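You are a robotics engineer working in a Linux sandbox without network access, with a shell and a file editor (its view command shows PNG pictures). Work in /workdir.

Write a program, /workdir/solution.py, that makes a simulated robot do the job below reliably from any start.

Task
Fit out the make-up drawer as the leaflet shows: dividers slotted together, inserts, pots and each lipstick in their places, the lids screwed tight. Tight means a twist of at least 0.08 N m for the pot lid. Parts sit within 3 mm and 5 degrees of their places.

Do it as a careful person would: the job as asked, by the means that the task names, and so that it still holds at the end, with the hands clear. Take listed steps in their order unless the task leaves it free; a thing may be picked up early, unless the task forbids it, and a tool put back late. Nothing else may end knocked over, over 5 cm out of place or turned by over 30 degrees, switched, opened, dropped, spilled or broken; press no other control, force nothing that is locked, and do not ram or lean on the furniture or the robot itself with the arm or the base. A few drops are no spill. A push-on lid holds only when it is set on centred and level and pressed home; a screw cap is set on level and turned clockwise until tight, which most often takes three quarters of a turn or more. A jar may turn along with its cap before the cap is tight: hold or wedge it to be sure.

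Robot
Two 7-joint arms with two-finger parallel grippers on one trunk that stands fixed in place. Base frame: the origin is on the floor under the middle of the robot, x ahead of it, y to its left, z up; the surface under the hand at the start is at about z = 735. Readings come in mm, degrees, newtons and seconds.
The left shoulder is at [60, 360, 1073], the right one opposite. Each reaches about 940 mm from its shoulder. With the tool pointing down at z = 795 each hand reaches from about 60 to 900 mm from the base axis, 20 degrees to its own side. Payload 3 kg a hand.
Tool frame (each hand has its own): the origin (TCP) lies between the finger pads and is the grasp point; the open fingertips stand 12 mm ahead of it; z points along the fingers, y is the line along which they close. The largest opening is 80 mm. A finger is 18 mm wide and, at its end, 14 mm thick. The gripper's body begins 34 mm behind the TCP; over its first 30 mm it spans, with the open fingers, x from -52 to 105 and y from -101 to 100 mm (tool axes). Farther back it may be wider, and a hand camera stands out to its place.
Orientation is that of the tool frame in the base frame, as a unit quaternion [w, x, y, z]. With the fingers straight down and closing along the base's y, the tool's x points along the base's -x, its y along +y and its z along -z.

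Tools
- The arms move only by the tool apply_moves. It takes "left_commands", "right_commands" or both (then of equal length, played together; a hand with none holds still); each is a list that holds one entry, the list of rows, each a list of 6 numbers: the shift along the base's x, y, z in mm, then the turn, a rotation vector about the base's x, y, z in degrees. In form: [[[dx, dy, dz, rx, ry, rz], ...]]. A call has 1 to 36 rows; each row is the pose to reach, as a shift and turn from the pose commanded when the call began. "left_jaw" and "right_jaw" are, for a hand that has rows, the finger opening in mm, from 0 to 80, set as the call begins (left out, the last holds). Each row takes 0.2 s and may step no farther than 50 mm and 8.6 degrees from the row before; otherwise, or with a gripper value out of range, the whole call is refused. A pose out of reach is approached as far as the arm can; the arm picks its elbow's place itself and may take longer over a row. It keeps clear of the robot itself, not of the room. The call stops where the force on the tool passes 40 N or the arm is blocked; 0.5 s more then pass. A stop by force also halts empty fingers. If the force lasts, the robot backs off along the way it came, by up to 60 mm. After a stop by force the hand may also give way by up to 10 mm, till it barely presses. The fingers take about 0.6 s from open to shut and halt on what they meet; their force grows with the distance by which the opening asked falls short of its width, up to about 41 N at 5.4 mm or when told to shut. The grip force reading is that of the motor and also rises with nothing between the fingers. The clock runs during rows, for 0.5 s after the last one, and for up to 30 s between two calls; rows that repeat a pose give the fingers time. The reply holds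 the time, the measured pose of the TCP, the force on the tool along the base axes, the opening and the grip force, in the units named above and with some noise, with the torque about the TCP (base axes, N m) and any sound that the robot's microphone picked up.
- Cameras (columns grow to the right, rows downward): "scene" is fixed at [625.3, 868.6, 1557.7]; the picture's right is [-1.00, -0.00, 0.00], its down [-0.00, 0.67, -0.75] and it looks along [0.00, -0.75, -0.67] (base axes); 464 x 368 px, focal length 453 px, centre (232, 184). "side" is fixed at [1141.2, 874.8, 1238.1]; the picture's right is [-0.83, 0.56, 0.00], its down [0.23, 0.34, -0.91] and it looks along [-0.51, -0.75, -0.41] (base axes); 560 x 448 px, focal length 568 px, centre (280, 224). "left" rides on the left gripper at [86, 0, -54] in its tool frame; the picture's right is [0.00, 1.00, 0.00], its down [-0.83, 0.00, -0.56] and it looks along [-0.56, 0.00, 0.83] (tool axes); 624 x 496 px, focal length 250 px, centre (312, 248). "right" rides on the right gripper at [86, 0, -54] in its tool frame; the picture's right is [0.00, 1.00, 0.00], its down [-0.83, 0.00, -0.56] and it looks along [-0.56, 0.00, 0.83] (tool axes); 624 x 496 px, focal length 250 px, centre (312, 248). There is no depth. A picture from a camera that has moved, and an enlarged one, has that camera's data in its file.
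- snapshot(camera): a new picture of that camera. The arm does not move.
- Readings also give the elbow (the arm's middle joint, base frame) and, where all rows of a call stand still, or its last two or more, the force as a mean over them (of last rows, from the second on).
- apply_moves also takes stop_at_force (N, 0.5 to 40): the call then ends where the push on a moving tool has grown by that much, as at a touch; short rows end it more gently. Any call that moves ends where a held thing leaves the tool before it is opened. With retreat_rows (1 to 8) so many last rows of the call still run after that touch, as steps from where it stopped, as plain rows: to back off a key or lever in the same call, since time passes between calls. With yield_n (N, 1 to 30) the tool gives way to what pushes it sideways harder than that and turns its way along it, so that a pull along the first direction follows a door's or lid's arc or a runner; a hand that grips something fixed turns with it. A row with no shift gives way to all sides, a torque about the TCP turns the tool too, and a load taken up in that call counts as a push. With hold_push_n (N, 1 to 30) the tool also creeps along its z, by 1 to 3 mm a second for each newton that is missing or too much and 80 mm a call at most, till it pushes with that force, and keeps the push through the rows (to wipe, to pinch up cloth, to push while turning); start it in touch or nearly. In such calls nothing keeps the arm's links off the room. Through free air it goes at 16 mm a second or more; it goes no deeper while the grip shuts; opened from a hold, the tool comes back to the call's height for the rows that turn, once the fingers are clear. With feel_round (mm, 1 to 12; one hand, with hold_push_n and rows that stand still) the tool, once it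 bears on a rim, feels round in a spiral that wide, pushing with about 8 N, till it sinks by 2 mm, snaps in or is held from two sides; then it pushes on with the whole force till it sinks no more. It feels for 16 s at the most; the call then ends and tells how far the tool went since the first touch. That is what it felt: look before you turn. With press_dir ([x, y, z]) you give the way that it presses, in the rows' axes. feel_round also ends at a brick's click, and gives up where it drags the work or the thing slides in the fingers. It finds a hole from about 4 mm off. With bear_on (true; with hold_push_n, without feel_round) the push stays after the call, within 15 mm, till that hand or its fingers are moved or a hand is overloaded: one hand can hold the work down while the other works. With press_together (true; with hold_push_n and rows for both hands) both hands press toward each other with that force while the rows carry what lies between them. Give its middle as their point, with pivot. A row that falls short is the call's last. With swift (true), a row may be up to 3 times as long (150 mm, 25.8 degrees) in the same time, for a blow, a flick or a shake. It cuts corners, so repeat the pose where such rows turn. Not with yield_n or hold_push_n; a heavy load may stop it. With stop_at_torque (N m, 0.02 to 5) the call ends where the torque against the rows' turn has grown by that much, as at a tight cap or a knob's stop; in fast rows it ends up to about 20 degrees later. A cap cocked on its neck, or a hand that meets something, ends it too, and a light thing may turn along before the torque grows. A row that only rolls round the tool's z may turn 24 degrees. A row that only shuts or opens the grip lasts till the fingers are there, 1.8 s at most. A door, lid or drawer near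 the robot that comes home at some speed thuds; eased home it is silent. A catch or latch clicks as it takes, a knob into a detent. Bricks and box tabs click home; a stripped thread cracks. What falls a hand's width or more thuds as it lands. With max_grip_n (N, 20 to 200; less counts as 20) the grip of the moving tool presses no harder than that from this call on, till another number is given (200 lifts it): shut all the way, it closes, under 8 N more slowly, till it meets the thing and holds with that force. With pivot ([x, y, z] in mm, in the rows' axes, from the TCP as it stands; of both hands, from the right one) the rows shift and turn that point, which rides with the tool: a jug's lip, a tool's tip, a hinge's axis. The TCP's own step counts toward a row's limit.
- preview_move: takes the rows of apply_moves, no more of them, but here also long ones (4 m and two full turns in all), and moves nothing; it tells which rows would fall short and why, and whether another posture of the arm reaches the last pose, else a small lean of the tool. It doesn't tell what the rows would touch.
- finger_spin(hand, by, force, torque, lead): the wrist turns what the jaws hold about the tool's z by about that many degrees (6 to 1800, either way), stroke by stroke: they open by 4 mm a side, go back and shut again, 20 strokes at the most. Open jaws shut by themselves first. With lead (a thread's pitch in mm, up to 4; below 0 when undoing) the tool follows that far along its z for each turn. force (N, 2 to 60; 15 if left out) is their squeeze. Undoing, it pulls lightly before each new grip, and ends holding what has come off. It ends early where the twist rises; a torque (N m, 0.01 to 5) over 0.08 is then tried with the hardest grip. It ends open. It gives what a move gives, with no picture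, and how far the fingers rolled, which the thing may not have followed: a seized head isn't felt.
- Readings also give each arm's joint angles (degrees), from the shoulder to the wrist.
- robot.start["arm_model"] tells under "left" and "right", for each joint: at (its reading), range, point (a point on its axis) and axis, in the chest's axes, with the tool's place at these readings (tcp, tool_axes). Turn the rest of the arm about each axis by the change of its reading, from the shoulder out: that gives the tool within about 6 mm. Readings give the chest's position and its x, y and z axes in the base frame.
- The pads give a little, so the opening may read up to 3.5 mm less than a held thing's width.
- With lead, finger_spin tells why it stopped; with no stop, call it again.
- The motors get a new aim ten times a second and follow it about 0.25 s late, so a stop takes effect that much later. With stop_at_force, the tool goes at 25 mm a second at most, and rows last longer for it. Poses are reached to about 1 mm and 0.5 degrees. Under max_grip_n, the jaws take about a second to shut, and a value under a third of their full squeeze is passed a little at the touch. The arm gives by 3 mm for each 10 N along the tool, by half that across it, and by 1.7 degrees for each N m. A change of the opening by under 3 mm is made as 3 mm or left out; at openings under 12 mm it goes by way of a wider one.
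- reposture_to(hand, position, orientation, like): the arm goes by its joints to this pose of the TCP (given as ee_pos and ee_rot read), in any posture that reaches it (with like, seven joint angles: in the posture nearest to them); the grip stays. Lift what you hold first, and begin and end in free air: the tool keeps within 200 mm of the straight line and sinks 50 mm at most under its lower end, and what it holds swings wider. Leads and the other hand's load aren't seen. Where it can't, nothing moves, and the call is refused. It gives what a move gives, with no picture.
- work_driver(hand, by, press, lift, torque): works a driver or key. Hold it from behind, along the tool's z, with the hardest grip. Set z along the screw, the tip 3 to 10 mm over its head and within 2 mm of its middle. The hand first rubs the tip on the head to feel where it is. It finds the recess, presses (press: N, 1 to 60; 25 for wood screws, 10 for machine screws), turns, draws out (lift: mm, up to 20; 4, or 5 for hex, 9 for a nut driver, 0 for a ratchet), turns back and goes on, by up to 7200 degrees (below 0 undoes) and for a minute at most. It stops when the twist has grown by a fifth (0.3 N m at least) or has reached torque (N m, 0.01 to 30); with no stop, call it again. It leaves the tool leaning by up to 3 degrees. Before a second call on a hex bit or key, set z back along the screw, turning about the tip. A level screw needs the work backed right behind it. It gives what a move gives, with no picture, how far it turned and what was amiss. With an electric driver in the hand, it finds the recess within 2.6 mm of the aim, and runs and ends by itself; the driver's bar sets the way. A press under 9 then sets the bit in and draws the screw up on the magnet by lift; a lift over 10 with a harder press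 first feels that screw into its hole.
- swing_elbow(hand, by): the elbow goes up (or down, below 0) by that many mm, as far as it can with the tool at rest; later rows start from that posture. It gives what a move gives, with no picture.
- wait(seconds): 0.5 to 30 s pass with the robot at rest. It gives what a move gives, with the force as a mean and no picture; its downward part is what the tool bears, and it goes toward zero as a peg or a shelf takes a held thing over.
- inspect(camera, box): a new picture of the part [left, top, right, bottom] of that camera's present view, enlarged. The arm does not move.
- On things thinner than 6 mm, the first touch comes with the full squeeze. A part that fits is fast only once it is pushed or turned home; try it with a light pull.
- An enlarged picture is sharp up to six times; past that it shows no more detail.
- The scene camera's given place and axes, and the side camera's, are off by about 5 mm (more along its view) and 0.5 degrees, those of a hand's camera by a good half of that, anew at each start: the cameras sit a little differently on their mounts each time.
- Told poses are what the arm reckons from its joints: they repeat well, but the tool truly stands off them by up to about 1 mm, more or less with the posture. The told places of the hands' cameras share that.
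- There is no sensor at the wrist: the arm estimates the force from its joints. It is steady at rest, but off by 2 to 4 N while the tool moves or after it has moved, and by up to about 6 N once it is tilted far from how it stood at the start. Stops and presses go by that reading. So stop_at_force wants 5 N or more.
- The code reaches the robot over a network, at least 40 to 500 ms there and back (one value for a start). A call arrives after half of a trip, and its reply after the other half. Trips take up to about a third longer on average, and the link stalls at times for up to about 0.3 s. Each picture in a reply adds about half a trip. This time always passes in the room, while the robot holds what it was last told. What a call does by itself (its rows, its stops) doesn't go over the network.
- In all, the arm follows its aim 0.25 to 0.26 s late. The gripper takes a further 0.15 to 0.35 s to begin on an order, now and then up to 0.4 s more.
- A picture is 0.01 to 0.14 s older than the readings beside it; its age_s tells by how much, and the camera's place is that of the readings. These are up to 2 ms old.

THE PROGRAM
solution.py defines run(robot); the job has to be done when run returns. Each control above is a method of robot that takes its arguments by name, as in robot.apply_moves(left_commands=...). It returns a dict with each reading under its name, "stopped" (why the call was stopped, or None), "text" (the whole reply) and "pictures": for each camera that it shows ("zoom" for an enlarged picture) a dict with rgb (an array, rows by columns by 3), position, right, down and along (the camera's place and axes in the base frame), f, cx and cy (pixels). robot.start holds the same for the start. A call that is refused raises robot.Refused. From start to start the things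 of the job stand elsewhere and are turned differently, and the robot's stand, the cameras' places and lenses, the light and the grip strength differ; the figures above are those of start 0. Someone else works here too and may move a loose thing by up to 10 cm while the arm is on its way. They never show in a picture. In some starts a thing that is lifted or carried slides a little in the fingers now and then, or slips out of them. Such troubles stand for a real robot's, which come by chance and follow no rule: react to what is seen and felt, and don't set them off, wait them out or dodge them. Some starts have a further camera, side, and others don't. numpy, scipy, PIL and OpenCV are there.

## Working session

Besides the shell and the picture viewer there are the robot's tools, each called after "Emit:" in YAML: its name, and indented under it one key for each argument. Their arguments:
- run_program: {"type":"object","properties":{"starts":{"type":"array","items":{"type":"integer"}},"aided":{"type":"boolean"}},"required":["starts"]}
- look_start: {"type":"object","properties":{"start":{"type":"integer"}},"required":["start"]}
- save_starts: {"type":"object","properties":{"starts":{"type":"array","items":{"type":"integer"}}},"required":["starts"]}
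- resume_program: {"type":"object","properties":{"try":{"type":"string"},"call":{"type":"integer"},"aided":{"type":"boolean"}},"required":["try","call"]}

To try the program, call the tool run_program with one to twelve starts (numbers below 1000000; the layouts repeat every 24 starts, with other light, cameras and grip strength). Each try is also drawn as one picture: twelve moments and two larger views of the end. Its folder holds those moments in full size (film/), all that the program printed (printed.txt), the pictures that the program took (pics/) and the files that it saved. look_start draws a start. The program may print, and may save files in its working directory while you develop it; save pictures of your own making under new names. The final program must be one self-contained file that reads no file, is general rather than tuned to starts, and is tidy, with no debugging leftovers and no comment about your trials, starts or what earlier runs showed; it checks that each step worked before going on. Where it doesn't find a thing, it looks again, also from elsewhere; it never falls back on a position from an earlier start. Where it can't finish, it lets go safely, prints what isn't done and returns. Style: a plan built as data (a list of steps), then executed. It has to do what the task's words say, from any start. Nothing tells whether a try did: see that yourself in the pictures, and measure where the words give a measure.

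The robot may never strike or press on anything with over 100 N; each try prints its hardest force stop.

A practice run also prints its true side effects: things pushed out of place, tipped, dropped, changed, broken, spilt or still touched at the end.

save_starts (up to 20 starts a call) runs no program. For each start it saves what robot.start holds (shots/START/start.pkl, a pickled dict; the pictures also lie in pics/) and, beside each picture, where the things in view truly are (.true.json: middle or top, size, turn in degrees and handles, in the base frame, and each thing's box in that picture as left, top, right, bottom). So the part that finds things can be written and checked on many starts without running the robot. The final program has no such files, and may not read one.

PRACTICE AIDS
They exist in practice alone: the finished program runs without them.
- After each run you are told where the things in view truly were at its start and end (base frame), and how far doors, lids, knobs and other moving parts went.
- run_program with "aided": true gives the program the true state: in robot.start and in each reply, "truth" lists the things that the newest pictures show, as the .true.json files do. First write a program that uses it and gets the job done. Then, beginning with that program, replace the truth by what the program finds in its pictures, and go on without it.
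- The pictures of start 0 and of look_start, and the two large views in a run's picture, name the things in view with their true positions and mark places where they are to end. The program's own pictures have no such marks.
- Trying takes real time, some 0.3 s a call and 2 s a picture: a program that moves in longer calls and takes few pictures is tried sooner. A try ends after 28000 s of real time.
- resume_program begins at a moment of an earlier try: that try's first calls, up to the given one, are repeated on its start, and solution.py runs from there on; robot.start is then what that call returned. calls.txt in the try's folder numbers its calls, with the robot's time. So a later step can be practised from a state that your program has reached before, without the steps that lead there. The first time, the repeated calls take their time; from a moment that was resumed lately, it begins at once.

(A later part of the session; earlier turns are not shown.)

```bash
cd /workdir; cat src/g_pass.py src/i_plan.py
```

```text
# ---------------------------------------------------------------- turning things over, from hand to hand

STAND_OFF = 190


def hands_apart(first, second):
    """Whether two hands can hold a thing with these grips, and come and go, without touching."""
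    for grip, other in ((first, second), (second, first)):
        solid, points = hand_shape(round(other.width + 12), True), hand_points(round(grip.width + 12))
        for back, other_back in ((0, 0), (20, 0), (50, 0), (0, 20), (0, 50)):
            if solid.depth(tool_at(np.eye(4), other, other_back), apply(tool_at(np.eye(4), grip, back), points)).max() > -4:
                return False
    return True


class Passer(Handler):
    """Brings a thing that lies the wrong way up into a grip from above by passing it from hand to hand."""

    def meetings(self, thing, ways):
        """Poses of a thing over the table in which two hands can hold it, each from its own side, the easiest first."""
        left, right = (apply(way.grip.pose, [0, 0, -250]) for way in sorted(ways, key=lambda way: -way.arm.sign))
        square_up = twist([0, 0, 0, *Rotation.align_vectors([[0, 1, 0]], [left - right])[0].as_rotvec(degrees=True)])
        rolled = [twist([0, 0, 0, 0, roll, 0]) @ square_up @ frame(*-thing.shape.middle) for roll in range(0, 360, 15)]
        dips = [np.array([(pose @ way.grip.pose)[2, 1:3] for way in ways]) for pose in rolled]
        rolled = [(pose, dip[:, 1].sum()) for pose, dip in zip(rolled, dips) if abs(dip[:, 0]).max() < 0.8 and dip[:, 1].max() < 0.15]
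        options = []
        for x, y in lattice(range(320, 701, 60), range(-480, 481, 60)):
            inside, beside = -gap(square(1, x, y), self.table), gap(square(1, x, y), self.drawer.outline)
            for (pose, dip), turn in itertools.product(rolled * int(inside > 0), range(-45, 46, 15)):
                pose = frame(x, y, TABLE + 130, turn) @ pose
                strain = sum(way.arm.strain(tool_at(pose, way.grip, back), 30) for way in ways for back in (0, STAND_OFF))
                cost = strain + 2 * dip + abs(turn - bearing((x, y))) / 50 + max(0, 3 - inside / 40) + np.clip(1.5 - beside / 40, 0, 1.5)
                options += [(cost, pose)] * int(cost < np.inf)
        for _, pose in sorted(options, key=lambda option: option[0])[:200]:
            hands = [apply(tool_at(pose, way.grip, back), hand_points(80)) for way in ways for back in (0, 60, 120, STAND_OFF)]
            points = np.vstack(hands + [apply(pose, thing.shape.points)])
            if apply(inv(self.leaflet.pose), points)[:, 1].max() < 40:
                for lift in range(-70, 80, 15):
                    if self.clearance(points + [0, 0, lift], thing) > 22:
                        yield raised(pose, lift)
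                        break

    def first_grips(self, thing, start):
        """The ways to take a thing at a pose by any of its sides, the easiest first."""
        grips = side_grips(thing.shape, thing.kind.box, thing.kind.period) + top_grips(thing.shape, thing.kind.hold)
        return self.ways(thing, start, None, self.takings(thing, start, grips))

    def chain(self, thing, place):
        """The easiest row of grips, in one hand after the other, that ends with a way to a place; None if there is none."""
        tops, sides = top_grips(thing.shape, thing.kind.hold), side_grips(thing.shape, thing.kind.box, thing.kind.period)
        nexts = {arm: [(6 + grip.cost, Way(arm, grip, grip.width + 12)) for grip in sides if grip.pitch == 0] for arm in self.arms}
        for arm, grip in itertools.product(self.arms, tops):
            way = Way(arm, grip, max(grip.width + 12, 13))
            cost, onward = self.onward(thing, way, place) or (9, None)
            if onward or thing.kind not in DIVIDERS:
                nexts[arm].append((grip.cost + cost, way._replace(goal=place.pose)))
        firsts, order = itertools.islice(self.first_grips(thing, thing.pose), 40), itertools.count()
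        options, unreachable = [(cost, next(order), [way]) for cost, way in firsts], set()
        for _ in range(4000):
            if not options:
                break
            cost, _, ways = heapq.heappop(options)
            if id(ways[0]) in unreachable or len(ways) > 1 and not hands_apart(ways[-2].grip, ways[-1].grip):
                continue
            if ways[-1].goal is None:
                for more, way in nexts[self.other(ways[-1].arm)]:
                    if len(ways) < 2 or way.goal is not None:
                        heapq.heappush(options, (cost + more, next(order), ways + [way]))
            elif not self.choose(thing, None, [(0, ways[0])]):
                unreachable.add(id(ways[0]))
            elif all(next(self.meetings(thing, pair), None) is not None for pair in zip(ways, ways[1:])):
                log('chain', cost, [(w.arm.side, w.grip.side.round(), w.grip.pose[:3, 3].round(), w.grip.pitch) for w in ways])
                return ways
        return None

    def hand_over(self, thing, way):
        """Pass a held thing to the other hand, which takes it in a given way."""
        giver, taker = thing.way, way.arm
        self.park(taker)
        for pose in itertools.islice(self.meetings(thing, [giver, way]), 12):
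            offer, start = pose @ inv(thing.local), tool_at(pose, way.grip, STAND_OFF)
            if giver.arm.reaches([raised(offer, 60), offer, tool_at(pose, giver.grip, STAND_OFF)]):
                self.route(giver.arm, offer)
                if taker.reaches([start, pose @ way.grip.pose]):
                    break
        else:
            raise Trouble(f'the hands cannot meet to pass on the {thing.kind.name}')
        log('meeting', apply(pose, thing.shape.middle), offer[:3, 2], start[:3, 2])
        self.sight_load(giver.arm, thing, [giver.arm.look(), giver.arm.look(thing.corners)], 0)
        self.route(taker, tool_at(thing.pose, way.grip, STAND_OFF), way.opening)
        try:
            for back in (60, 15):
                taker.go(tool_at(thing.pose, way.grip, way.grip.depth + back), 25)
                pivot = frame(*apply(thing.pose, thing.shape.middle)) @ frame(*-taker.pose[:3, 3]) @ taker.pose
                found = fit(thing.shape, thing.pose, [taker.look(thing.corners)], [2, 2, 1, 1, 1, 1], [4, 4, 0, 0, 0, 0], pivot,
                            self.bodies(thing) + giver.arm.body)
                log('offered', untwist(inv(pivot) @ found.pose @ inv(thing.pose) @ pivot), found.score, found.count)
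                if found.score < 0.4:
                    raise Trouble(f'the {thing.kind.name} is not to be seen in the {giver.arm.side} hand')
                thing.pose = found.pose
            self.close_on(thing, way)
        except Trouble:
            taker.go(tool_at(thing.pose, way.grip, STAND_OFF), 25, way.opening)
            self.park(taker)
            raise
        retreat = frame(*thing.pose[:3, :3] @ giver.grip.side * STAND_OFF) @ giver.arm.pose
        self.take_over(thing, way)
        giver.arm.jaws(giver.grip.width + 12)
        with suppress(FellShort):
            giver.arm.go(retreat, 20)
        self.park(giver.arm)
        self.sight_load(taker, thing, [taker.look(), taker.look(thing.corners)], 0)


# ---------------------------------------------------------------- the plan, in the leaflet's order

# needs: the parts that have to be in their places before the step.
Step = namedtuple('Step', 'action part needs kind place', defaults=((), None, None))
ATTEMPTS = 10


def grooves(x, y, yaw, aside, drop=0):
    return Place('drawer', frame(x, y, FLOOR, yaw), RIM, aside, drop)


def cell(x, y):
    return Place('drawer', frame(x, y, FLOOR), GRID, (-2.5 * np.sign(x) * (abs(x) > 90), -2.5 * np.sign(y)))


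def hole(x, y):
    return Place('lipstick stand', frame(x, y, 12 if y > 0 else 6), 40 if y > 0 else 33)


LONGS = {'back long divider': 32, 'front long divider': -32}
SHORTS = {'left short divider': -64, 'middle short divider': 0, 'right short divider': 64}
INSERTS = ((CADDY, -32, -64), (PAD, 32, 0), (STAND, -32, 64))
LIPSTICKS = ((RED, -13.5, -13.5), (ORANGE, 13.5, -13.5), (BLACK, -13.5, 13.5), (BLUE, 13.5, 13.5))
CORNERS = {'back left': (-96, 64), 'back right': (96, 64), 'front left': (-96, -64), 'front right': (96, -64)}
PLAN = [
    Step(Job.survey_table, 'drawer'),
    *[Step(Job.fit_in, part, ['drawer'], LONG, grooves(0, y, 0, (0, 8))) for part, y in LONGS.items()],
    # A short divider is let go just before the notches interlock, so that it can find its own way into them.
    *[Step(Job.fit_in, part, LONGS, SHORT, grooves(x, 0, 90, (8, 0), 15)) for part, x in SHORTS.items()],
    *[Step(Job.fit_in, kind.name, SHORTS, kind, cell(x, y)) for kind, x, y in INSERTS],
    *[Step(Job.fit_in, kind.name, [STAND.name], kind, hole(x, y)) for kind, x, y in LIPSTICKS],
    *[Step(Job.fit_in, f'{corner} pot', SHORTS, POT, cell(*xy)) for corner, xy in CORNERS.items()],
    *[step for corner, xy in CORNERS.items() for step in (
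        Step(Job.fit_in, f'{corner} lid', [f'{corner} pot'], LID, Place(f'{corner} pot', frame(z=LID_RESTING), POT_HEIGHT)),
        *[Step(action, f'{corner} lid', [f'{corner} lid'], LID, cell(*xy)) for action in (Job.screw_down, Job.tighten, Job.centre)])],
    Step(Job.look_over, 'drawer', ['drawer']),
]


def run(robot):
    job, attempts = Job(robot), [0] * len(PLAN)
    while True:
        left = [k for k, step in enumerate(PLAN) if (step.action, step.part) not in job.done]
        ready = [k for k in left if attempts[k] < ATTEMPTS and all(part in job.parts for part in PLAN[k].needs)]
        if not ready:
            break
        job.attempt(PLAN[ready[0]], attempts[ready[0]] > 0)
        attempts[ready[0]] += 1
    for arm in job.arms:
        with suppress(Trouble, robot.Refused):
            job.park(arm)
    print('Not done: ' + ', '.join(dict.fromkeys(PLAN[k].part for k in left)) if left else 'The drawer is fitted out.')
```

```bash
cd /workdir; cat src/h_job.py
```

```text
# ---------------------------------------------------------------- the job

GENTLE_PUSH, LIGHT_PUSH, FIRM_PUSH, PRESS_OPENING = 6, 10, 24, 20


class Job(Passer):
    """Carries out the steps of the plan. parts holds the things that are in their places, by name."""

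    def __init__(self, robot):
        super().__init__(robot)
        self.parts, self.seats, self.done = {}, {}, set()

    def survey_table(self, step):
        self.take_stock()
        self.parts[step.part] = self.drawer

    def place_of(self, step):
        return step.place._replace(host=self.parts[step.place.host])

    def undo(self, part, why):
        """Count a part as not in its place after all, so that its steps come up again."""
        del self.parts[part]
        self.done = {(action, name) for action, name in self.done if name != part}
        raise Trouble(why)

    # ---- bringing things within reach

    def rack_room(self, pose):
        """How near the rack and its dividers would come to other things at a pose."""
        riders = self.riders(self.rack)
        points = np.vstack([apply(pose @ t.local, t.shape.points) for t in riders] + [apply(pose, self.rack.shape.points)])
        return self.clearance(np.c_[points[:, :2], np.full(len(points), TABLE + 10)], self.rack, *riders)

    def rack_path(self, kind, place):
        """The small slide and turn of the rack that best brings its dividers of a kind within reach, or None."""
        start, options = self.rack.pose, []
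        for shift, turn in [(0, 0), *itertools.product(range(-40, 41, 8), range(-24, 25, 8))]:
            path = [start @ frame(0, share * shift, 0, share * turn) for share in np.linspace(0.1, 1, 10)]
            near_home = apart(path[-1], self.rack_home) < 42 and abs(yaw_of(inv(self.rack_home) @ path[-1])) < 25
            if not options or near_home and min(map(self.rack_room, path[1::2])) > 3:
                self.rack.pose = path[-1]
                cost = max(self.effort(t, t.pose, place) for t in self.riders(self.rack) if t.kind is kind)
                options.append((cost + abs(shift) / 40 + abs(turn) / 24 + 1, path) if options else (cost, None))
                self.rack.pose = start
        return min(options, key=lambda option: option[0])[1]

    def shift_rack(self, path):
        """Move the rack along a path, holding it by a divider."""
        start, riders = self.rack.pose, self.riders(self.rack)
        log('shift rack', untwist(inv(start) @ path[-1]))
        handle = min(riders, key=lambda t: self.effort(t, t.pose, None))
        takings = []
        for cost, way in self.takings(handle, handle.pose, top_grips(handle.shape, handle.kind.hold)):
            tools = [pose @ handle.local @ way.grip.pose for pose in path]
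            room = self.clearance(np.vstack([apply(tool, hand_points(13)) for tool in tools]), self.rack, *riders)
            if room > 3:
                takings.append((cost + way.arm.strain_below(tools[-1]) + max(0, 8 - room), way))
        way = self.choose(handle, None, takings)
        if way is None:
            raise Trouble('the rack is out of reach')
        self.grasp(handle, way)
        arm, grip = way.arm, inv(start) @ way.arm.pose
        arm.play([pose @ grip for pose in path + path[-1:]], stop_at_force=15)
        self.rack.pose = levelled(arm.pose @ inv(grip), TABLE)
        arm.jaws(way.opening)
        arm.go(raised(arm.pose, 90), 15)
        self.sight_host(arm, self.rack, [arm.look()])

    def rests(self, thing):
        """Places to set a thing aside: free slots for a divider, else spots among the other things with room for the fingers."""
        if thing.kind in DIVIDERS:
            return [Place(self.rack, frame(0, y, RACK_FLOOR), RACK_RIBS, (0, 5.4)) for y in self.free_slots(thing)]
        points = ground(self.drawer.pose[:3, 3], 500, 20, TABLE).reshape(-1, 3)
        outlines = [t.outline for t in self.things if t is not thing and t.carrier is None]
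        return [Place(None, frame(x, y, TABLE, yaw), TABLE) for x, y, _ in points if gap(square(1, x, y), self.table) < -30
                and min(gap(disc(50) + [x, y], outline) for outline in outlines) > 0 for yaw in (0, 45)]

    def relay(self, thing, place):
        """Set an upright thing down where another grip, or the other arm, can take it on to its place. Tells whether it did."""
        rests = self.rests(thing) if tilt_of(thing.pose) < 20 and self.effort(thing, thing.pose, None) < np.inf else []
        costs = [self.effort(thing, thing.pose, rest) + self.effort(thing, frame_of(rest.host) @ rest.pose, place) for rest in rests]
        for k in np.argsort(costs)[:5]:
            if costs[k] < np.inf and (way := self.choose(thing, rests[k])):
                log('relay to', rests[k].pose[:2, 3], costs[k], len(rests))
                self.pick(thing, way)
                self.put(thing, rests[k], way)
                return True
        return False

    def turn_over(self, thing, place):
        """Pass a thing from hand to hand into a grip from above, and put it in its place or aside. Tells whether it did."""
        ways = self.chain(thing, place)
        if ways:
            self.pick(thing, ways[0])
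            for way in ways[1:]:
                self.hand_over(thing, way)
            if onward := self.onward(thing, thing.way, place):
                self.put(thing, place, onward[1])
            else:
                self.set_aside(thing)
        return bool(ways)

    def draw_out(self, thing):
        """Drag a thing that the fingers cannot get around into the open, with the fingertips pressed on top of it."""
        skin, middle = apply(raised(thing.pose, 1), thing.shape.skin[0]), apply(thing.pose, thing.shape.middle)
        lengthwise = frame(yaw=bearing(thing.pose[:, thing.shape.size.argmax()]))
        spots = [(middle + lengthwise[:3, 0] * share * thing.shape.size.max())[:2] for share in (0, -0.2, 0.2)]
        tops = [(*spot, skin[norm(skin[:, :2] - spot, axis=1) < 16, 2].max() - 1) for spot in spots]
        shifts = [apply(lengthwise, [x, y, 0]) for distance in (25, 45, 70) for x, y in disc(distance, 12)]
        room = min(self.clearance(skin, thing), 0) - 0.5
        for shift in sorted(shifts, key=lambda shift: norm(shift) + gap(square(1, *(middle + shift)[:2]), self.table) / 4):
            end, swept = frame(*shift) @ thing.pose, np.vstack(skin + np.linspace(0, shift, 25)[:, None])
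            if self.clearance(swept, thing) > room and any(self.first_grips(thing, end)) and (press := self.reach_down(tops, thing, shift)):
                log('nudge', thing.kind.name, shift)
                arm, tool = press
                self.travel(arm, raised(tool, 40), 0)
                self.touch(arm, tool, above=10)
                self.rub(arm, middle[:2], (middle + shift)[:2], 0, GENTLE_PUSH)
                thing.pose = end
                self.forget(thing)
                return
        raise Trouble(f'the fingers cannot get at the {thing.kind.name}')

    # ---- putting things in

    def supply(self, kind, place):
        """The thing of a kind, not yet used, to take for a place: one that is in the way, else the easiest to carry."""
        self.seek_missing()
        for _ in range(2):
            spare = [t for t in self.things if t.kind is kind and t not in self.parts.values()]
            if spare:
                return min(spare, key=lambda t: len(spare) > 1 and (
                    not self.lies_in(t, place), len(t.failed_grips) // 2, not self.in_the_way(t), self.effort(t, t.pose, place)))
            if not self.seek_everywhere(kind):
                raise Trouble(f'no {kind.name} is to be found')

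    def in_the_way(self, thing):
        """Whether a loose thing lies in the drawer or on the rack, and can be taken from there."""
        below = (self.drawer, self.rack, *self.riders(self.rack)) * (thing.carrier is None)
        return any(gap(thing.outline, t.outline) < 0 for t in below) and any(self.first_grips(thing, thing.pose))

    def lies_in(self, thing, place):
        """Whether a thing has got into a place, if not all the way."""
        goal = frame_of(place.host) @ place.pose
        off = untwist(inv(nearest_twin(goal, thing.pose, thing.kind.period)) @ thing.pose)
        return norm(off[:2]) < 4 and norm(off[3:]) < 8 and off[2] < max(3, 0.6 * (place.mouth - place.pose[2, 3]))

    def carry(self, thing, place):
        """Bring a thing to its place, or at least to where it is easier to take."""
        if thing.carrier is self.rack and self.effort(thing, thing.pose, place) > 9:
            if path := self.rack_path(thing.kind, place):
                self.shift_rack(path)
        if thing.carrier is None and len(thing.failed_grips) > 3:
            self.draw_out(thing)
        elif way := self.choose(thing, place):
            self.pick(thing, way)
            self.put(thing, place, way)
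        elif not self.relay(thing, place) and not self.turn_over(thing, place):
            self.draw_out(thing)

    def press_home(self, divider, seat):
        """Push a divider down into its grooves and notches, and feel that it is down."""
        before = self.drawer.pose
        press = self.reach_down(apply(before @ seat, [[0, 0, DIVIDER_HEIGHT]]), divider)
        if press is None:
            raise Trouble(f'the fingertips cannot get at the {divider.kind.name}')
        arm, tool = press
        self.travel(arm, raised(tool, 55), 0)
        self.sight_host(arm, self.drawer, [arm.look()])
        tool = self.drawer.pose @ inv(before) @ tool
        high = self.touch(arm, tool, 12, 55)
        log('pressed', high)
        if 1.5 <= high < 19:
            high = self.touch(arm, tool, 25, high + 5)
            log('pressed', high)
        arm.go(raised(tool, 55), 15)
        if high >= 1.5:
            self.lose(divider)

    def confirm(self, thing, place):
        """See that a thing sits in its place."""
        seat = nearest_twin(place.host.pose @ place.pose, thing.pose, thing.kind.period)
        arm = min(self.arms, key=lambda arm: norm(arm.pose[:3, 3] - seat[:3, 3]))
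        thing.hand_to(place.host)
        thing.pose = seat
        if norm(arm.pose[:3, 3] - seat[:3, 3]) > 120:
            self.glance(self.nearest_arm(seat[:3, 3]), seat[:3, 3], TABLE + 130)
        views = [arm.look(), arm.look(thing.corners)]
        self.sight_host(arm, self.drawer, views)
        spans = [0, 0, 0, 0, 0, 0] if thing.kind in DIVIDERS else [3, 3, 0, 0, 0, 4]
        found = fit(thing.shape, thing.pose, views, [2, 2, 0.7, 0.3, 0.3, 3], spans, others=self.bodies(thing))
        log('check', thing.kind.name, untwist(inv(thing.pose) @ found.pose), found.score, found.count)
        if found.score < 0.55:
            self.lose(thing)

    def fit_in(self, step):
        place = self.place_of(step)
        for _ in range(4):
            thing = self.supply(step.kind, place)
            if self.lies_in(thing, place):
                break
            self.carry(thing, place)
        else:
            raise Trouble(f'the {thing.kind.name} has not got to its place')
        if thing.kind in DIVIDERS:
            self.press_home(thing, place.pose)
        self.confirm(thing, place)
        self.parts[step.part], self.seats[step.part] = thing, place.pose

    # ---- screwing lids tight

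    def stroke_for(self, lid):
        """The length, the arm, the first heading and the pitch of a long clockwise stroke on top of a lid."""
        top, best = np.r_[lid.pose[:2, 3], TABLE + FLOOR + LID_SEATED + LID_HEIGHT], (0, None)
        skin = hand_points(PRESS_OPENING)
        for pitch, arm in itertools.product((0, 7, -7, 14, -14, 17, 20), sorted(self.arms, key=lambda arm: arm.pose[2, 3] > HIGH)):
            headings = bearing(top - arm.shoulder) + np.sort(arm.sign * np.arange(*arm.roll_range, 8))[::-1]
            tools = [pressing(top, heading, pitch) for heading in headings]
            free = [arm.strain_below(tool) < np.inf and self.clearance(apply(tool, skin), lid, lid.carrier) > -0.5 for tool in tools]
            for ok, run in itertools.groupby(zip(headings, free), key=lambda pair: pair[1]):
                run = [heading for heading, _ in run]
                if ok and run[0] - run[-1] - 8 > best[0]:
                    best = (min(run[0] - run[-1] - 8, 280), arm, run[0] - 4, pitch)
            if best[0] >= 70:
                break
        if best[0] < 24:
            raise Trouble('the lid is out of reach')
        return best

    def over_lid(self, step, whole=False):
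        """Hover over a lid and see where its pot stands. Gives the arm, the tool's pose on the lid and the room to turn."""
        lid = self.parts[step.part]
        pot = lid.carrier
        length, arm, heading, pitch = self.stroke_for(lid)
        heading -= 0 if whole else min(length / 2 - 12, 40)
        self.travel(arm, raised(pressing(apply(lid.pose, [0, 0, LID_HEIGHT]), heading, pitch), 28), PRESS_OPENING)
        self.sight_host(arm, self.drawer, [arm.look()])
        views = [arm.look(np.vstack([pot.corners, lid.corners]))]
        found = fit(pot.shape.plus(lid.shape, lid.local), levelled(pot.pose, TABLE + FLOOR), views, [2, 2, 0.3, 0, 0, 3],
                    [5, 5, 0, 0, 0, 7], others=self.bodies(lid, pot))
        log('pot', untwist(inv(self.drawer.pose @ step.place.pose) @ nearest_twin(found.pose, self.drawer.pose, 90)), found.score, found.count)
        if found.score < 0.35:
            raise Trouble('the lid is not to be seen on its pot')
        pot.pose = found.pose
        return arm, pressing(apply(lid.pose, [0, 0, LID_HEIGHT]), heading, pitch), length

    def turn_lid(self, step, arm, turn, push):
        self.rub(arm, self.parts[step.part].pose[:2, 3], (self.drawer.pose @ step.place.pose)[:2, 3], turn, push)

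    def screw_down(self, step):
        """Turn a lid clockwise under a light push until it sinks no further."""
        lid, heights, total, push = self.parts[step.part], [], 0, LIGHT_PUSH
        while push < FIRM_PUSH and total < 2500:
            arm, tool, length = self.over_lid(step, whole=True)
            height = lid.local[2, 3] + self.touch(arm, tool)
            log('height', total, height)
            earlier = [before for turned, before in heights if turned <= total - 250]
            heights.append((total, height))
            lid.local = frame(z=max(height - length * THREAD / 360, LID_SEATED))
            if earlier and earlier[-1] - height < 0.55:
                if height < LID_SEATED + 1.5:
                    arm.go(raised(arm.pose, 30), 10)
                    return
                push, heights = push + 6, heights[-1:]
            self.turn_lid(step, arm, -length, push)
            total += length
        self.undo(step.part, 'the lid does not take the thread')

    def tighten(self, step):
        """Wind a seated lid up in short strokes under a firm push, with which the fingertips slip only when it is tight."""
        for _ in range(4):
            arm, tool, _ = self.over_lid(step)
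            self.touch(arm, tool)
            self.turn_lid(step, arm, -22, FIRM_PUSH)

    def centre(self, step):
        """Draw a closed pot back to the middle of its cell, with a push too gentle to loosen the lid."""
        pot = self.parts[step.part].carrier
        for _ in range(6):
            arm, tool, _ = self.over_lid(step)
            goal = nearest_twin(self.drawer.pose @ step.place.pose, pot.pose, 90)
            turn = yaw_of(inv(pot.pose) @ goal)
            if apart(goal, pot.pose) < 1.5 and abs(turn) < 2.5:
                return
            self.touch(arm, tool)
            self.turn_lid(step, arm, turn, GENTLE_PUSH)
        raise Trouble('the pot does not stay in the middle of its cell')

    def look_over(self, step):
        """See once more that all the parts sit in their places, and bring up the steps again for those that do not."""
        middle = self.drawer.pose[:3, 3]
        arm = self.nearest_arm(middle)
        views = [view for turn in (-70, 0, 70) for view in self.glance(arm, middle, TABLE + 150, turn, self.drawer.corners)]
        self.sight_host(arm, self.drawer, views)
        for part, thing in list(self.parts.items())[1:]:
            found = refit(thing.shape, thing.pose, views, self.bodies(thing), 3)
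            seat = nearest_twin(thing.carrier.pose @ self.seats[part], found.pose, thing.kind.period)
            log('FINAL', part, untwist(inv(seat) @ found.pose)[[0, 1, 5]], round(float(found.score), 2), found.count, untwist(inv(found.pose) @ fit(thing.shape, found.pose, views, [2, 2, 2, 1, 1, 2], others=self.bodies(thing)).pose)[2:5])
            if found.score > 0.5 and self.riders(thing):
                thing.pose = found.pose
            if found.count > 60 and found.score < 0.3 and not self.riders(thing):
                self.forget(thing)
                self.undo(part, f'the {part} is not in its place')
            if thing.kind is POT and found.score > 0.5 and (apart(seat, found.pose) > 2.3 or abs(yaw_of(inv(seat) @ found.pose)) > 4):
                self.done -= {(Job.centre, name) for name, lid in self.parts.items() if lid.carrier is thing}

    # ---- the frame around the steps

    def set_aside(self, thing):
        """Put a held thing down at the nearest resting place."""
        rests = sorted(self.rests(thing), key=lambda rest: apart(frame_of(rest.host) @ rest.pose, thing.pose))
        for rest in rests[:40]:
            if onward := self.onward(thing, thing.way, rest):
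                self.put(thing, rest, onward[1])
                return

    def clear_hands(self):
        """Set down whatever a hand still holds, and raise the hands."""
        for arm in self.arms:
            thing = self.load(arm)
            for _ in range(3):
                if thing and thing.carrier is arm and arm.jaws(0) > 1.5:
                    with suppress(Trouble, self.robot.Refused):
                        self.set_aside(thing)
            if thing and thing.carrier is arm:
                with suppress(Trouble, self.robot.Refused):
                    if arm.width > 1.5 and thing.origin[0] is arm:
                        self.travel(arm, raised(thing.origin[1], 25))
                    if arm.width > 1.5:
                        arm.feel(raised(arm.pose, TABLE - 3 - thing.corners[:, 2].min()))
                arm.jaws(max(thing.way.grip.width + 6, 13))
                log('LET GO', thing.kind.name, thing.pose[:3, 3] - [0, 0, TABLE])
                self.forget(thing)
            if arm.pose[2, 3] < TABLE + 140:
                arm.play(arm.line(arm.pose, at_height(arm.pose, TABLE + 150), 12))

    def attempt(self, step, again):
        """Try a step once, and leave the hands free if it goes wrong."""
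        try:
            if again and self.parts:
                self.check_drawer()
            step.action(self, step)
            self.done.add((step.action, step.part))
        except (Trouble, self.robot.Refused) as trouble:
            print(f'{step.part}: {trouble}')
            log('TROUBLE', step.part, trouble)
            self.clear_hands()
```

```bash
cd /workdir; cat x_dev.py x_run.py x_slip.py tmp/slips.py tmp/last.py mk.py rep.sh mkres.py; cat show.py; cat t48.py
```

```text
import resource, pickle, time, traceback, base64
LOG=open('log.txt','w'); REC=[]; CALLS=[0]
def log(*a):
    f=lambda x: np.array2string(np.asarray(x,float),precision=2,suppress_small=True,max_line_width=200) if isinstance(x,(np.ndarray,float,np.floating)) else str(x)
    LOG.write(f'[{CALLS[0]}/{len(REC)}] '+' '.join(f(x) for x in a)+'\n'); LOG.flush()
class Counting:
    def __init__(s,r): s._r=r; s.start=r.start; s.Refused=r.Refused
    def __getattr__(s,n):
        g=getattr(s._r,n)
        def call(**k):
            CALLS[0]+=1; r=g(**k)
            if not isinstance(r,dict): return r
            if r.get('stopped') and 'as was asked' not in str(r['stopped']): log('   stopped:',str(r['stopped'])[:160])
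            for key in r:
                if 'sound' in key or 'heard' in key: log('   sound:',r[key])
            s.last=r
            for line in str(r['text'] if isinstance(r,dict) else '').splitlines():
                if any(w in line.lower() for w in ('sound','heard','microphone','crack','thud','click')): log('   TEXT:',line[:200])
            return r
        return call
SCENE=[None]
def state_of(sc):
    idx=lambda c: c.side if isinstance(c,Arm) else sc.things.index(c) if c in sc.things else None
    return dict(things=[(t.kind.name,t.local,idx(t.carrier)) for t in sc.things],gripped=[getattr(t,'gripped',None) for t in sc.things],done=[(a.__name__,p) for a,p in getattr(sc,'done',())],parts={n:sc.things.index(t) for n,t in getattr(sc,'parts',{}).items() if t in sc.things},extra={k:getattr(sc,k,None) for k in ('table','rack_home')},arms=[dict(mount=a.mount,white=a.white,camera=a.camera,shoulder=a.shoulder,roll_range=a.roll_range,pose=a.pose,width=a.width) for a in sc.arms])
_look=Arm.look
def look(self,points=None):
    v=_look(self,points)
    REC.append(dict(jpg=cv2.imencode('.jpg',v.rgb,[1,97])[1],told=v.told,pose=v.pose,white=v.white,f=v.focal,centre=v.centre,tool=self.pose,width=self.width,side=self.side,call=CALLS[0],state=state_of(SCENE[0]) if SCENE[0] else None)); return v
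Arm.look=look
MARKS={}
def mark(sc,name): MARKS[name]=(CALLS[0],state_of(sc)); log('== mark',name)
def restore(cls,robot,st):
    sc=cls.__new__(cls); sc.robot=robot; sc.arms=[]; sc.things=[]
    for side,d in zip(('left','right'),st['arms']):
        a=Arm.__new__(Arm); a.robot=robot; a.side=side; a.sign=1 if side=='left' else -1; a.__dict__.update(d); a.parking=tool_pose(346,525*a.sign,1100,0); a.easy_joints=[10,-17,8,135,3,62,17]; a.stray=np.zeros(3); a.moves=0
        if robot is not None:
            r=robot.wait(seconds=0.5); a.note(r); a.lens=View(robot.snapshot(camera=side)['pictures'][side])
        sc.arms.append(a)
    K={k.name:k for k in globals().values() if isinstance(k,Kind)}
    for n,l,c in st['things']: sc.add(K[n],l)
    for t,(n,l,c) in zip(sc.things,st['things']):
        t.carrier=None if c is None else sc.arms[c=='right'] if isinstance(c,str) else sc.things[c]; t.local=l
    one=lambda k: next((t for t in sc.things if t.kind is k),None)
    sc.drawer,sc.leaflet,sc.rack=one(DRAWER),one(LEAFLET),one(RACK)
    sc.seats={s.part:s.place.pose for s in PLAN if s.action is Job.fit_in}; sc.missing=[]; sc.parts={n:sc.things[i] for n,i in st.get('parts',{}).items()}; sc.__dict__.update(st.get('extra',{}))
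    for t,g in zip(sc.things,st.get('gripped',[])): t.gripped=g
    sc.done={(getattr(Job,a),p) for a,p in st.get('done',[])}
    return sc
def dump(): pickle.dump(dict(rec=REC,marks=MARKS),open('rec.pkl','wb'))
def run(robot):
    t0=time.time(); G=globals(); left=[]
    try:
        job=restore(Job,Counting(robot),STATE) if 'STATE' in G else Job(Counting(robot)); SCENE[0]=job
        attempts=[0]*len(PLAN)
        if 'STATE' in G and not job.done: job.done={(s.action,s.part) for s in PLAN[:FIRST]}
        while True:
            left=[k for k,step in enumerate(PLAN[:G.get('LAST',99)]) if (step.action,step.part) not in job.done]
            ready=[k for k in left if attempts[k]<G.get("TRIES",8) and all(part in job.parts for part in PLAN[k].needs)]
            if not ready: break
            n=ready[0]; attempts[n]+=1
            if attempts[n]==1: mark(job,f's{n}')
            log('#### STEP',n,PLAN[n].part,PLAN[n].action.__name__,'cpu',round(time.process_time()),'MB',resource.getrusage(0).ru_maxrss//1024,round(time.time()-t0))
            job.attempt(PLAN[n],attempts[n]>1)
        mark(job,'end')
        for arm in job.arms: job.park(arm)
    except Exception: log(traceback.format_exc()); print('CRASH')
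    print('left',left,'calls',CALLS[0],'pics',len(REC),'time',round(time.time()-t0),'cpu',round(time.process_time()),'MB',resource.getrusage(0).ru_maxrss//1024); dump()
# emulated slips: SLIPS = {step: [rows until the jaws let go, ...]}
ARMED=[]; RNG=np.random.default_rng(globals().get('SEED',0)); KICK=globals().get('KICK',1)
_play=Arm.play
def play(self,poses,jaw=None,**o):
    held=SCENE[0] and SCENE[0].load(self)
    if held and ARMED and not o and jaw is None and tilt_of(held.pose)<5:
        n=ARMED[0]
        if len(poses)<=n: ARMED[0]-=len(poses)
        else:
            ARMED.pop(0); poses=list(poses)
            if n: _play(self,poses[:n])
            h=SCENE[0].clearance(apply(held.pose,held.shape.points),held); k=KICK*np.clip((h-5)/25,0,1)
            d=twist(RNG.uniform(-1,1,6)*k*[6,9,0,20,4 if held.kind in DIVIDERS else 20,6])
            if k>0: _play(self,self.line(self.pose,self.pose@d)); poses=[p@d for p in poses]
            log('EMULATED SLIP',held.kind.name,'at height',held.corners[:,2].min()-TABLE,untwist(d))
            try: _play(self,(poses[n:]+poses[-1:]*3)[:3],self.width+6)
            finally: raise Trouble('emulated slip')
    return _play(self,poses,jaw,**o)
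Arm.play=play
_attempt=Job.attempt
def attempt(self,step,again):
    n=[i for i,s in enumerate(PLAN) if s is step][0]
    if n in SLIPS: ARMED[:]=SLIPS.pop(n)
    _attempt(self,step,again)
Job.attempt=attempt
SLIPS={1:[5],2:[7],3:[6],4:[9],5:[5]}
TRIES=4
LAST=6
#!/usr/bin/env python3
"""build solution.py: src (+ optional dev tail)"""
import sys,glob
src=''.join(open(f).read() for f in sorted(glob.glob('/workdir/src/*.py')))
for t in sys.argv[1:]: src+='\n\n'+open(t).read()
open('/workdir/solution.py','w').write(src); compile(src,'solution.py','exec'); print(len(src.splitlines()),'lines')
#!/bin/bash
# rep.sh RUNPREFIX: short report of each log
for d in runs/$1_start*; do echo "== $d $(grep -c RETRY $d/log.txt) retries, $(grep -c SLID $d/log.txt) slid"; grep -E "TROUBLE|UNWIND|LET GO|\] sought|chain|stopped|TEXT|Trace|Error|relay|nudge" $d/log.txt | sed 's/; the commanded pose.*//; s/(the readings.*//; s/ in rack.*//' | cut -c1-${2:-150} | head -${3:-30}; done
"""mkres.py run step [last] [tail]: solution.py that restores the state before a step; prints the call to resume from"""
import sys,pickle,base64,subprocess
run,n=sys.argv[1],sys.argv[2]; rest=sys.argv[3:]
d=pickle.load(open(f'/workdir/runs/{run}/rec.pkl','rb')); call,st=d['marks']['s'+n if n.isdigit() else n]
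last=[f'LAST={a}\n' for a in rest if a.isdigit()]; tail=[a for a in rest if not a.isdigit()] or ['/workdir/x_run.py']
open('/workdir/tmp/_state.py','w').write(f'STATE=pickle.loads(base64.b64decode({base64.b64encode(pickle.dumps(st))!r}))\nCALLS[0]={call}\nFIRST={n if n.isdigit() else 0}\n'+''.join(last))
subprocess.run(['python3','/workdir/mk.py','/workdir/x_dev.py','/workdir/tmp/_state.py']+tail); print('resume',run,'call',call)
"""show.py run scale names i j k ... : pictures i with the state known at that picture"""
from dev import *; S=load()
from mont import montage
run,scale,names=sys.argv[1],float(sys.argv[2]),sys.argv[3]
d,view,scene=load_rec(S,run)
ims=[]
for a in sys.argv[4:]:
    i=int(a); v=view(i); im=draw(S,scene(i),v,None if names=='all' else names.split(',')); cv2.putText(im,a,(5,20),0,.7,(0,255,255),2); ims.append(im)
montage(ims,2 if len(ims)<5 else 3,'/workdir/tmp/a.png',scale)
"""offline: what would carry() do for dividers in assorted fallen poses"""
from dev import *; S=load(); import time
import builtins; builtins.log=S.log=lambda *a: print("   ",*a) if a[0] in("nudge",) else None
V=False
d,view,scene=load_rec(S,sys.argv[1]); S.log=builtins.log
S.Arm.reaches=lambda s,w: True; S.Scene.park=lambda s,a: None
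class Done(Exception): pass
def stop(s,*a,**k): raise Done()
S.Scene.travel=stop
frame,twist=S.frame,S.twist
for mark,slot in (('s1',35),('s1',70),('s3',0),('s3',-35),('s3',-70)):
  for name,local in (('trough+',frame(0,slot+20.7,18.6)@twist([0,0,0,-59,0,0])),('trough-',frame(0,slot-20.7,18.6)@twist([0,0,0,59,0,0])),('upright',frame(0,slot+12,24)),('flat rib',frame(0,slot+4,20.5)@twist([0,0,0,90,0,0]))):
    sc=scene(mark)
    for a in sc.arms: a.pose=a.parking
    t=[t for t in sc.riders(sc.rack) if abs(t.local[1,3]-slot)<1][0]
    t.carrier=None; t.pose=sc.rack.pose@local@frame(z=-14)
    place=sc.place_of([s for s in S.PLAN if s.kind is t.kind][0]); t0=time.time()
    w=sc.choose(t,place); r='direct'
    if not w:
        try: r=sc.relay(t,place)
        except Done: r='relay'
        if not r:
            c=sc.chain(t,place); r=c and f'chain{len(c)}'
        if not r:
            V=True
            try: sc.draw_out(t)
            except Done: r='nudge'
            except S.Trouble as e: r='NONE '+str(e)
            V=False
    print(t.kind.name,slot,name,r,round(time.time()-t0,1))
    if r.startswith('NONE') and len(sys.argv)>2:
        self=sc; thing=t; apply,raised,norm=S.apply,S.raised,np.linalg.norm
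        skin, middle = apply(raised(thing.pose, 1), thing.shape.skin[0]), apply(thing.pose, thing.shape.middle)[:2]
        top=[*middle, skin[norm(skin[:, :2] - middle, axis=1) < 16, 2].max() - 1]
        room = min(self.clearance(skin, thing), 0) - 0.5
        for dd in (-70,-45,-25,25,45,70):
            shift=thing.pose[:3,0]*dd; path, end = np.linspace(0, shift, 25)[:, None], frame(*shift) @ thing.pose
            print('     ',dd,round(room,1),round(self.clearance(np.vstack(skin + path), thing),1),bool(self.reach_down([top],thing,shift)),any(self.first_grips(thing, end)))
```

```bash
cd /workdir; cp -r src tmp/src_v10; python3 mk.py x_dev.py x_run.py
```

```text
2363 lines
```

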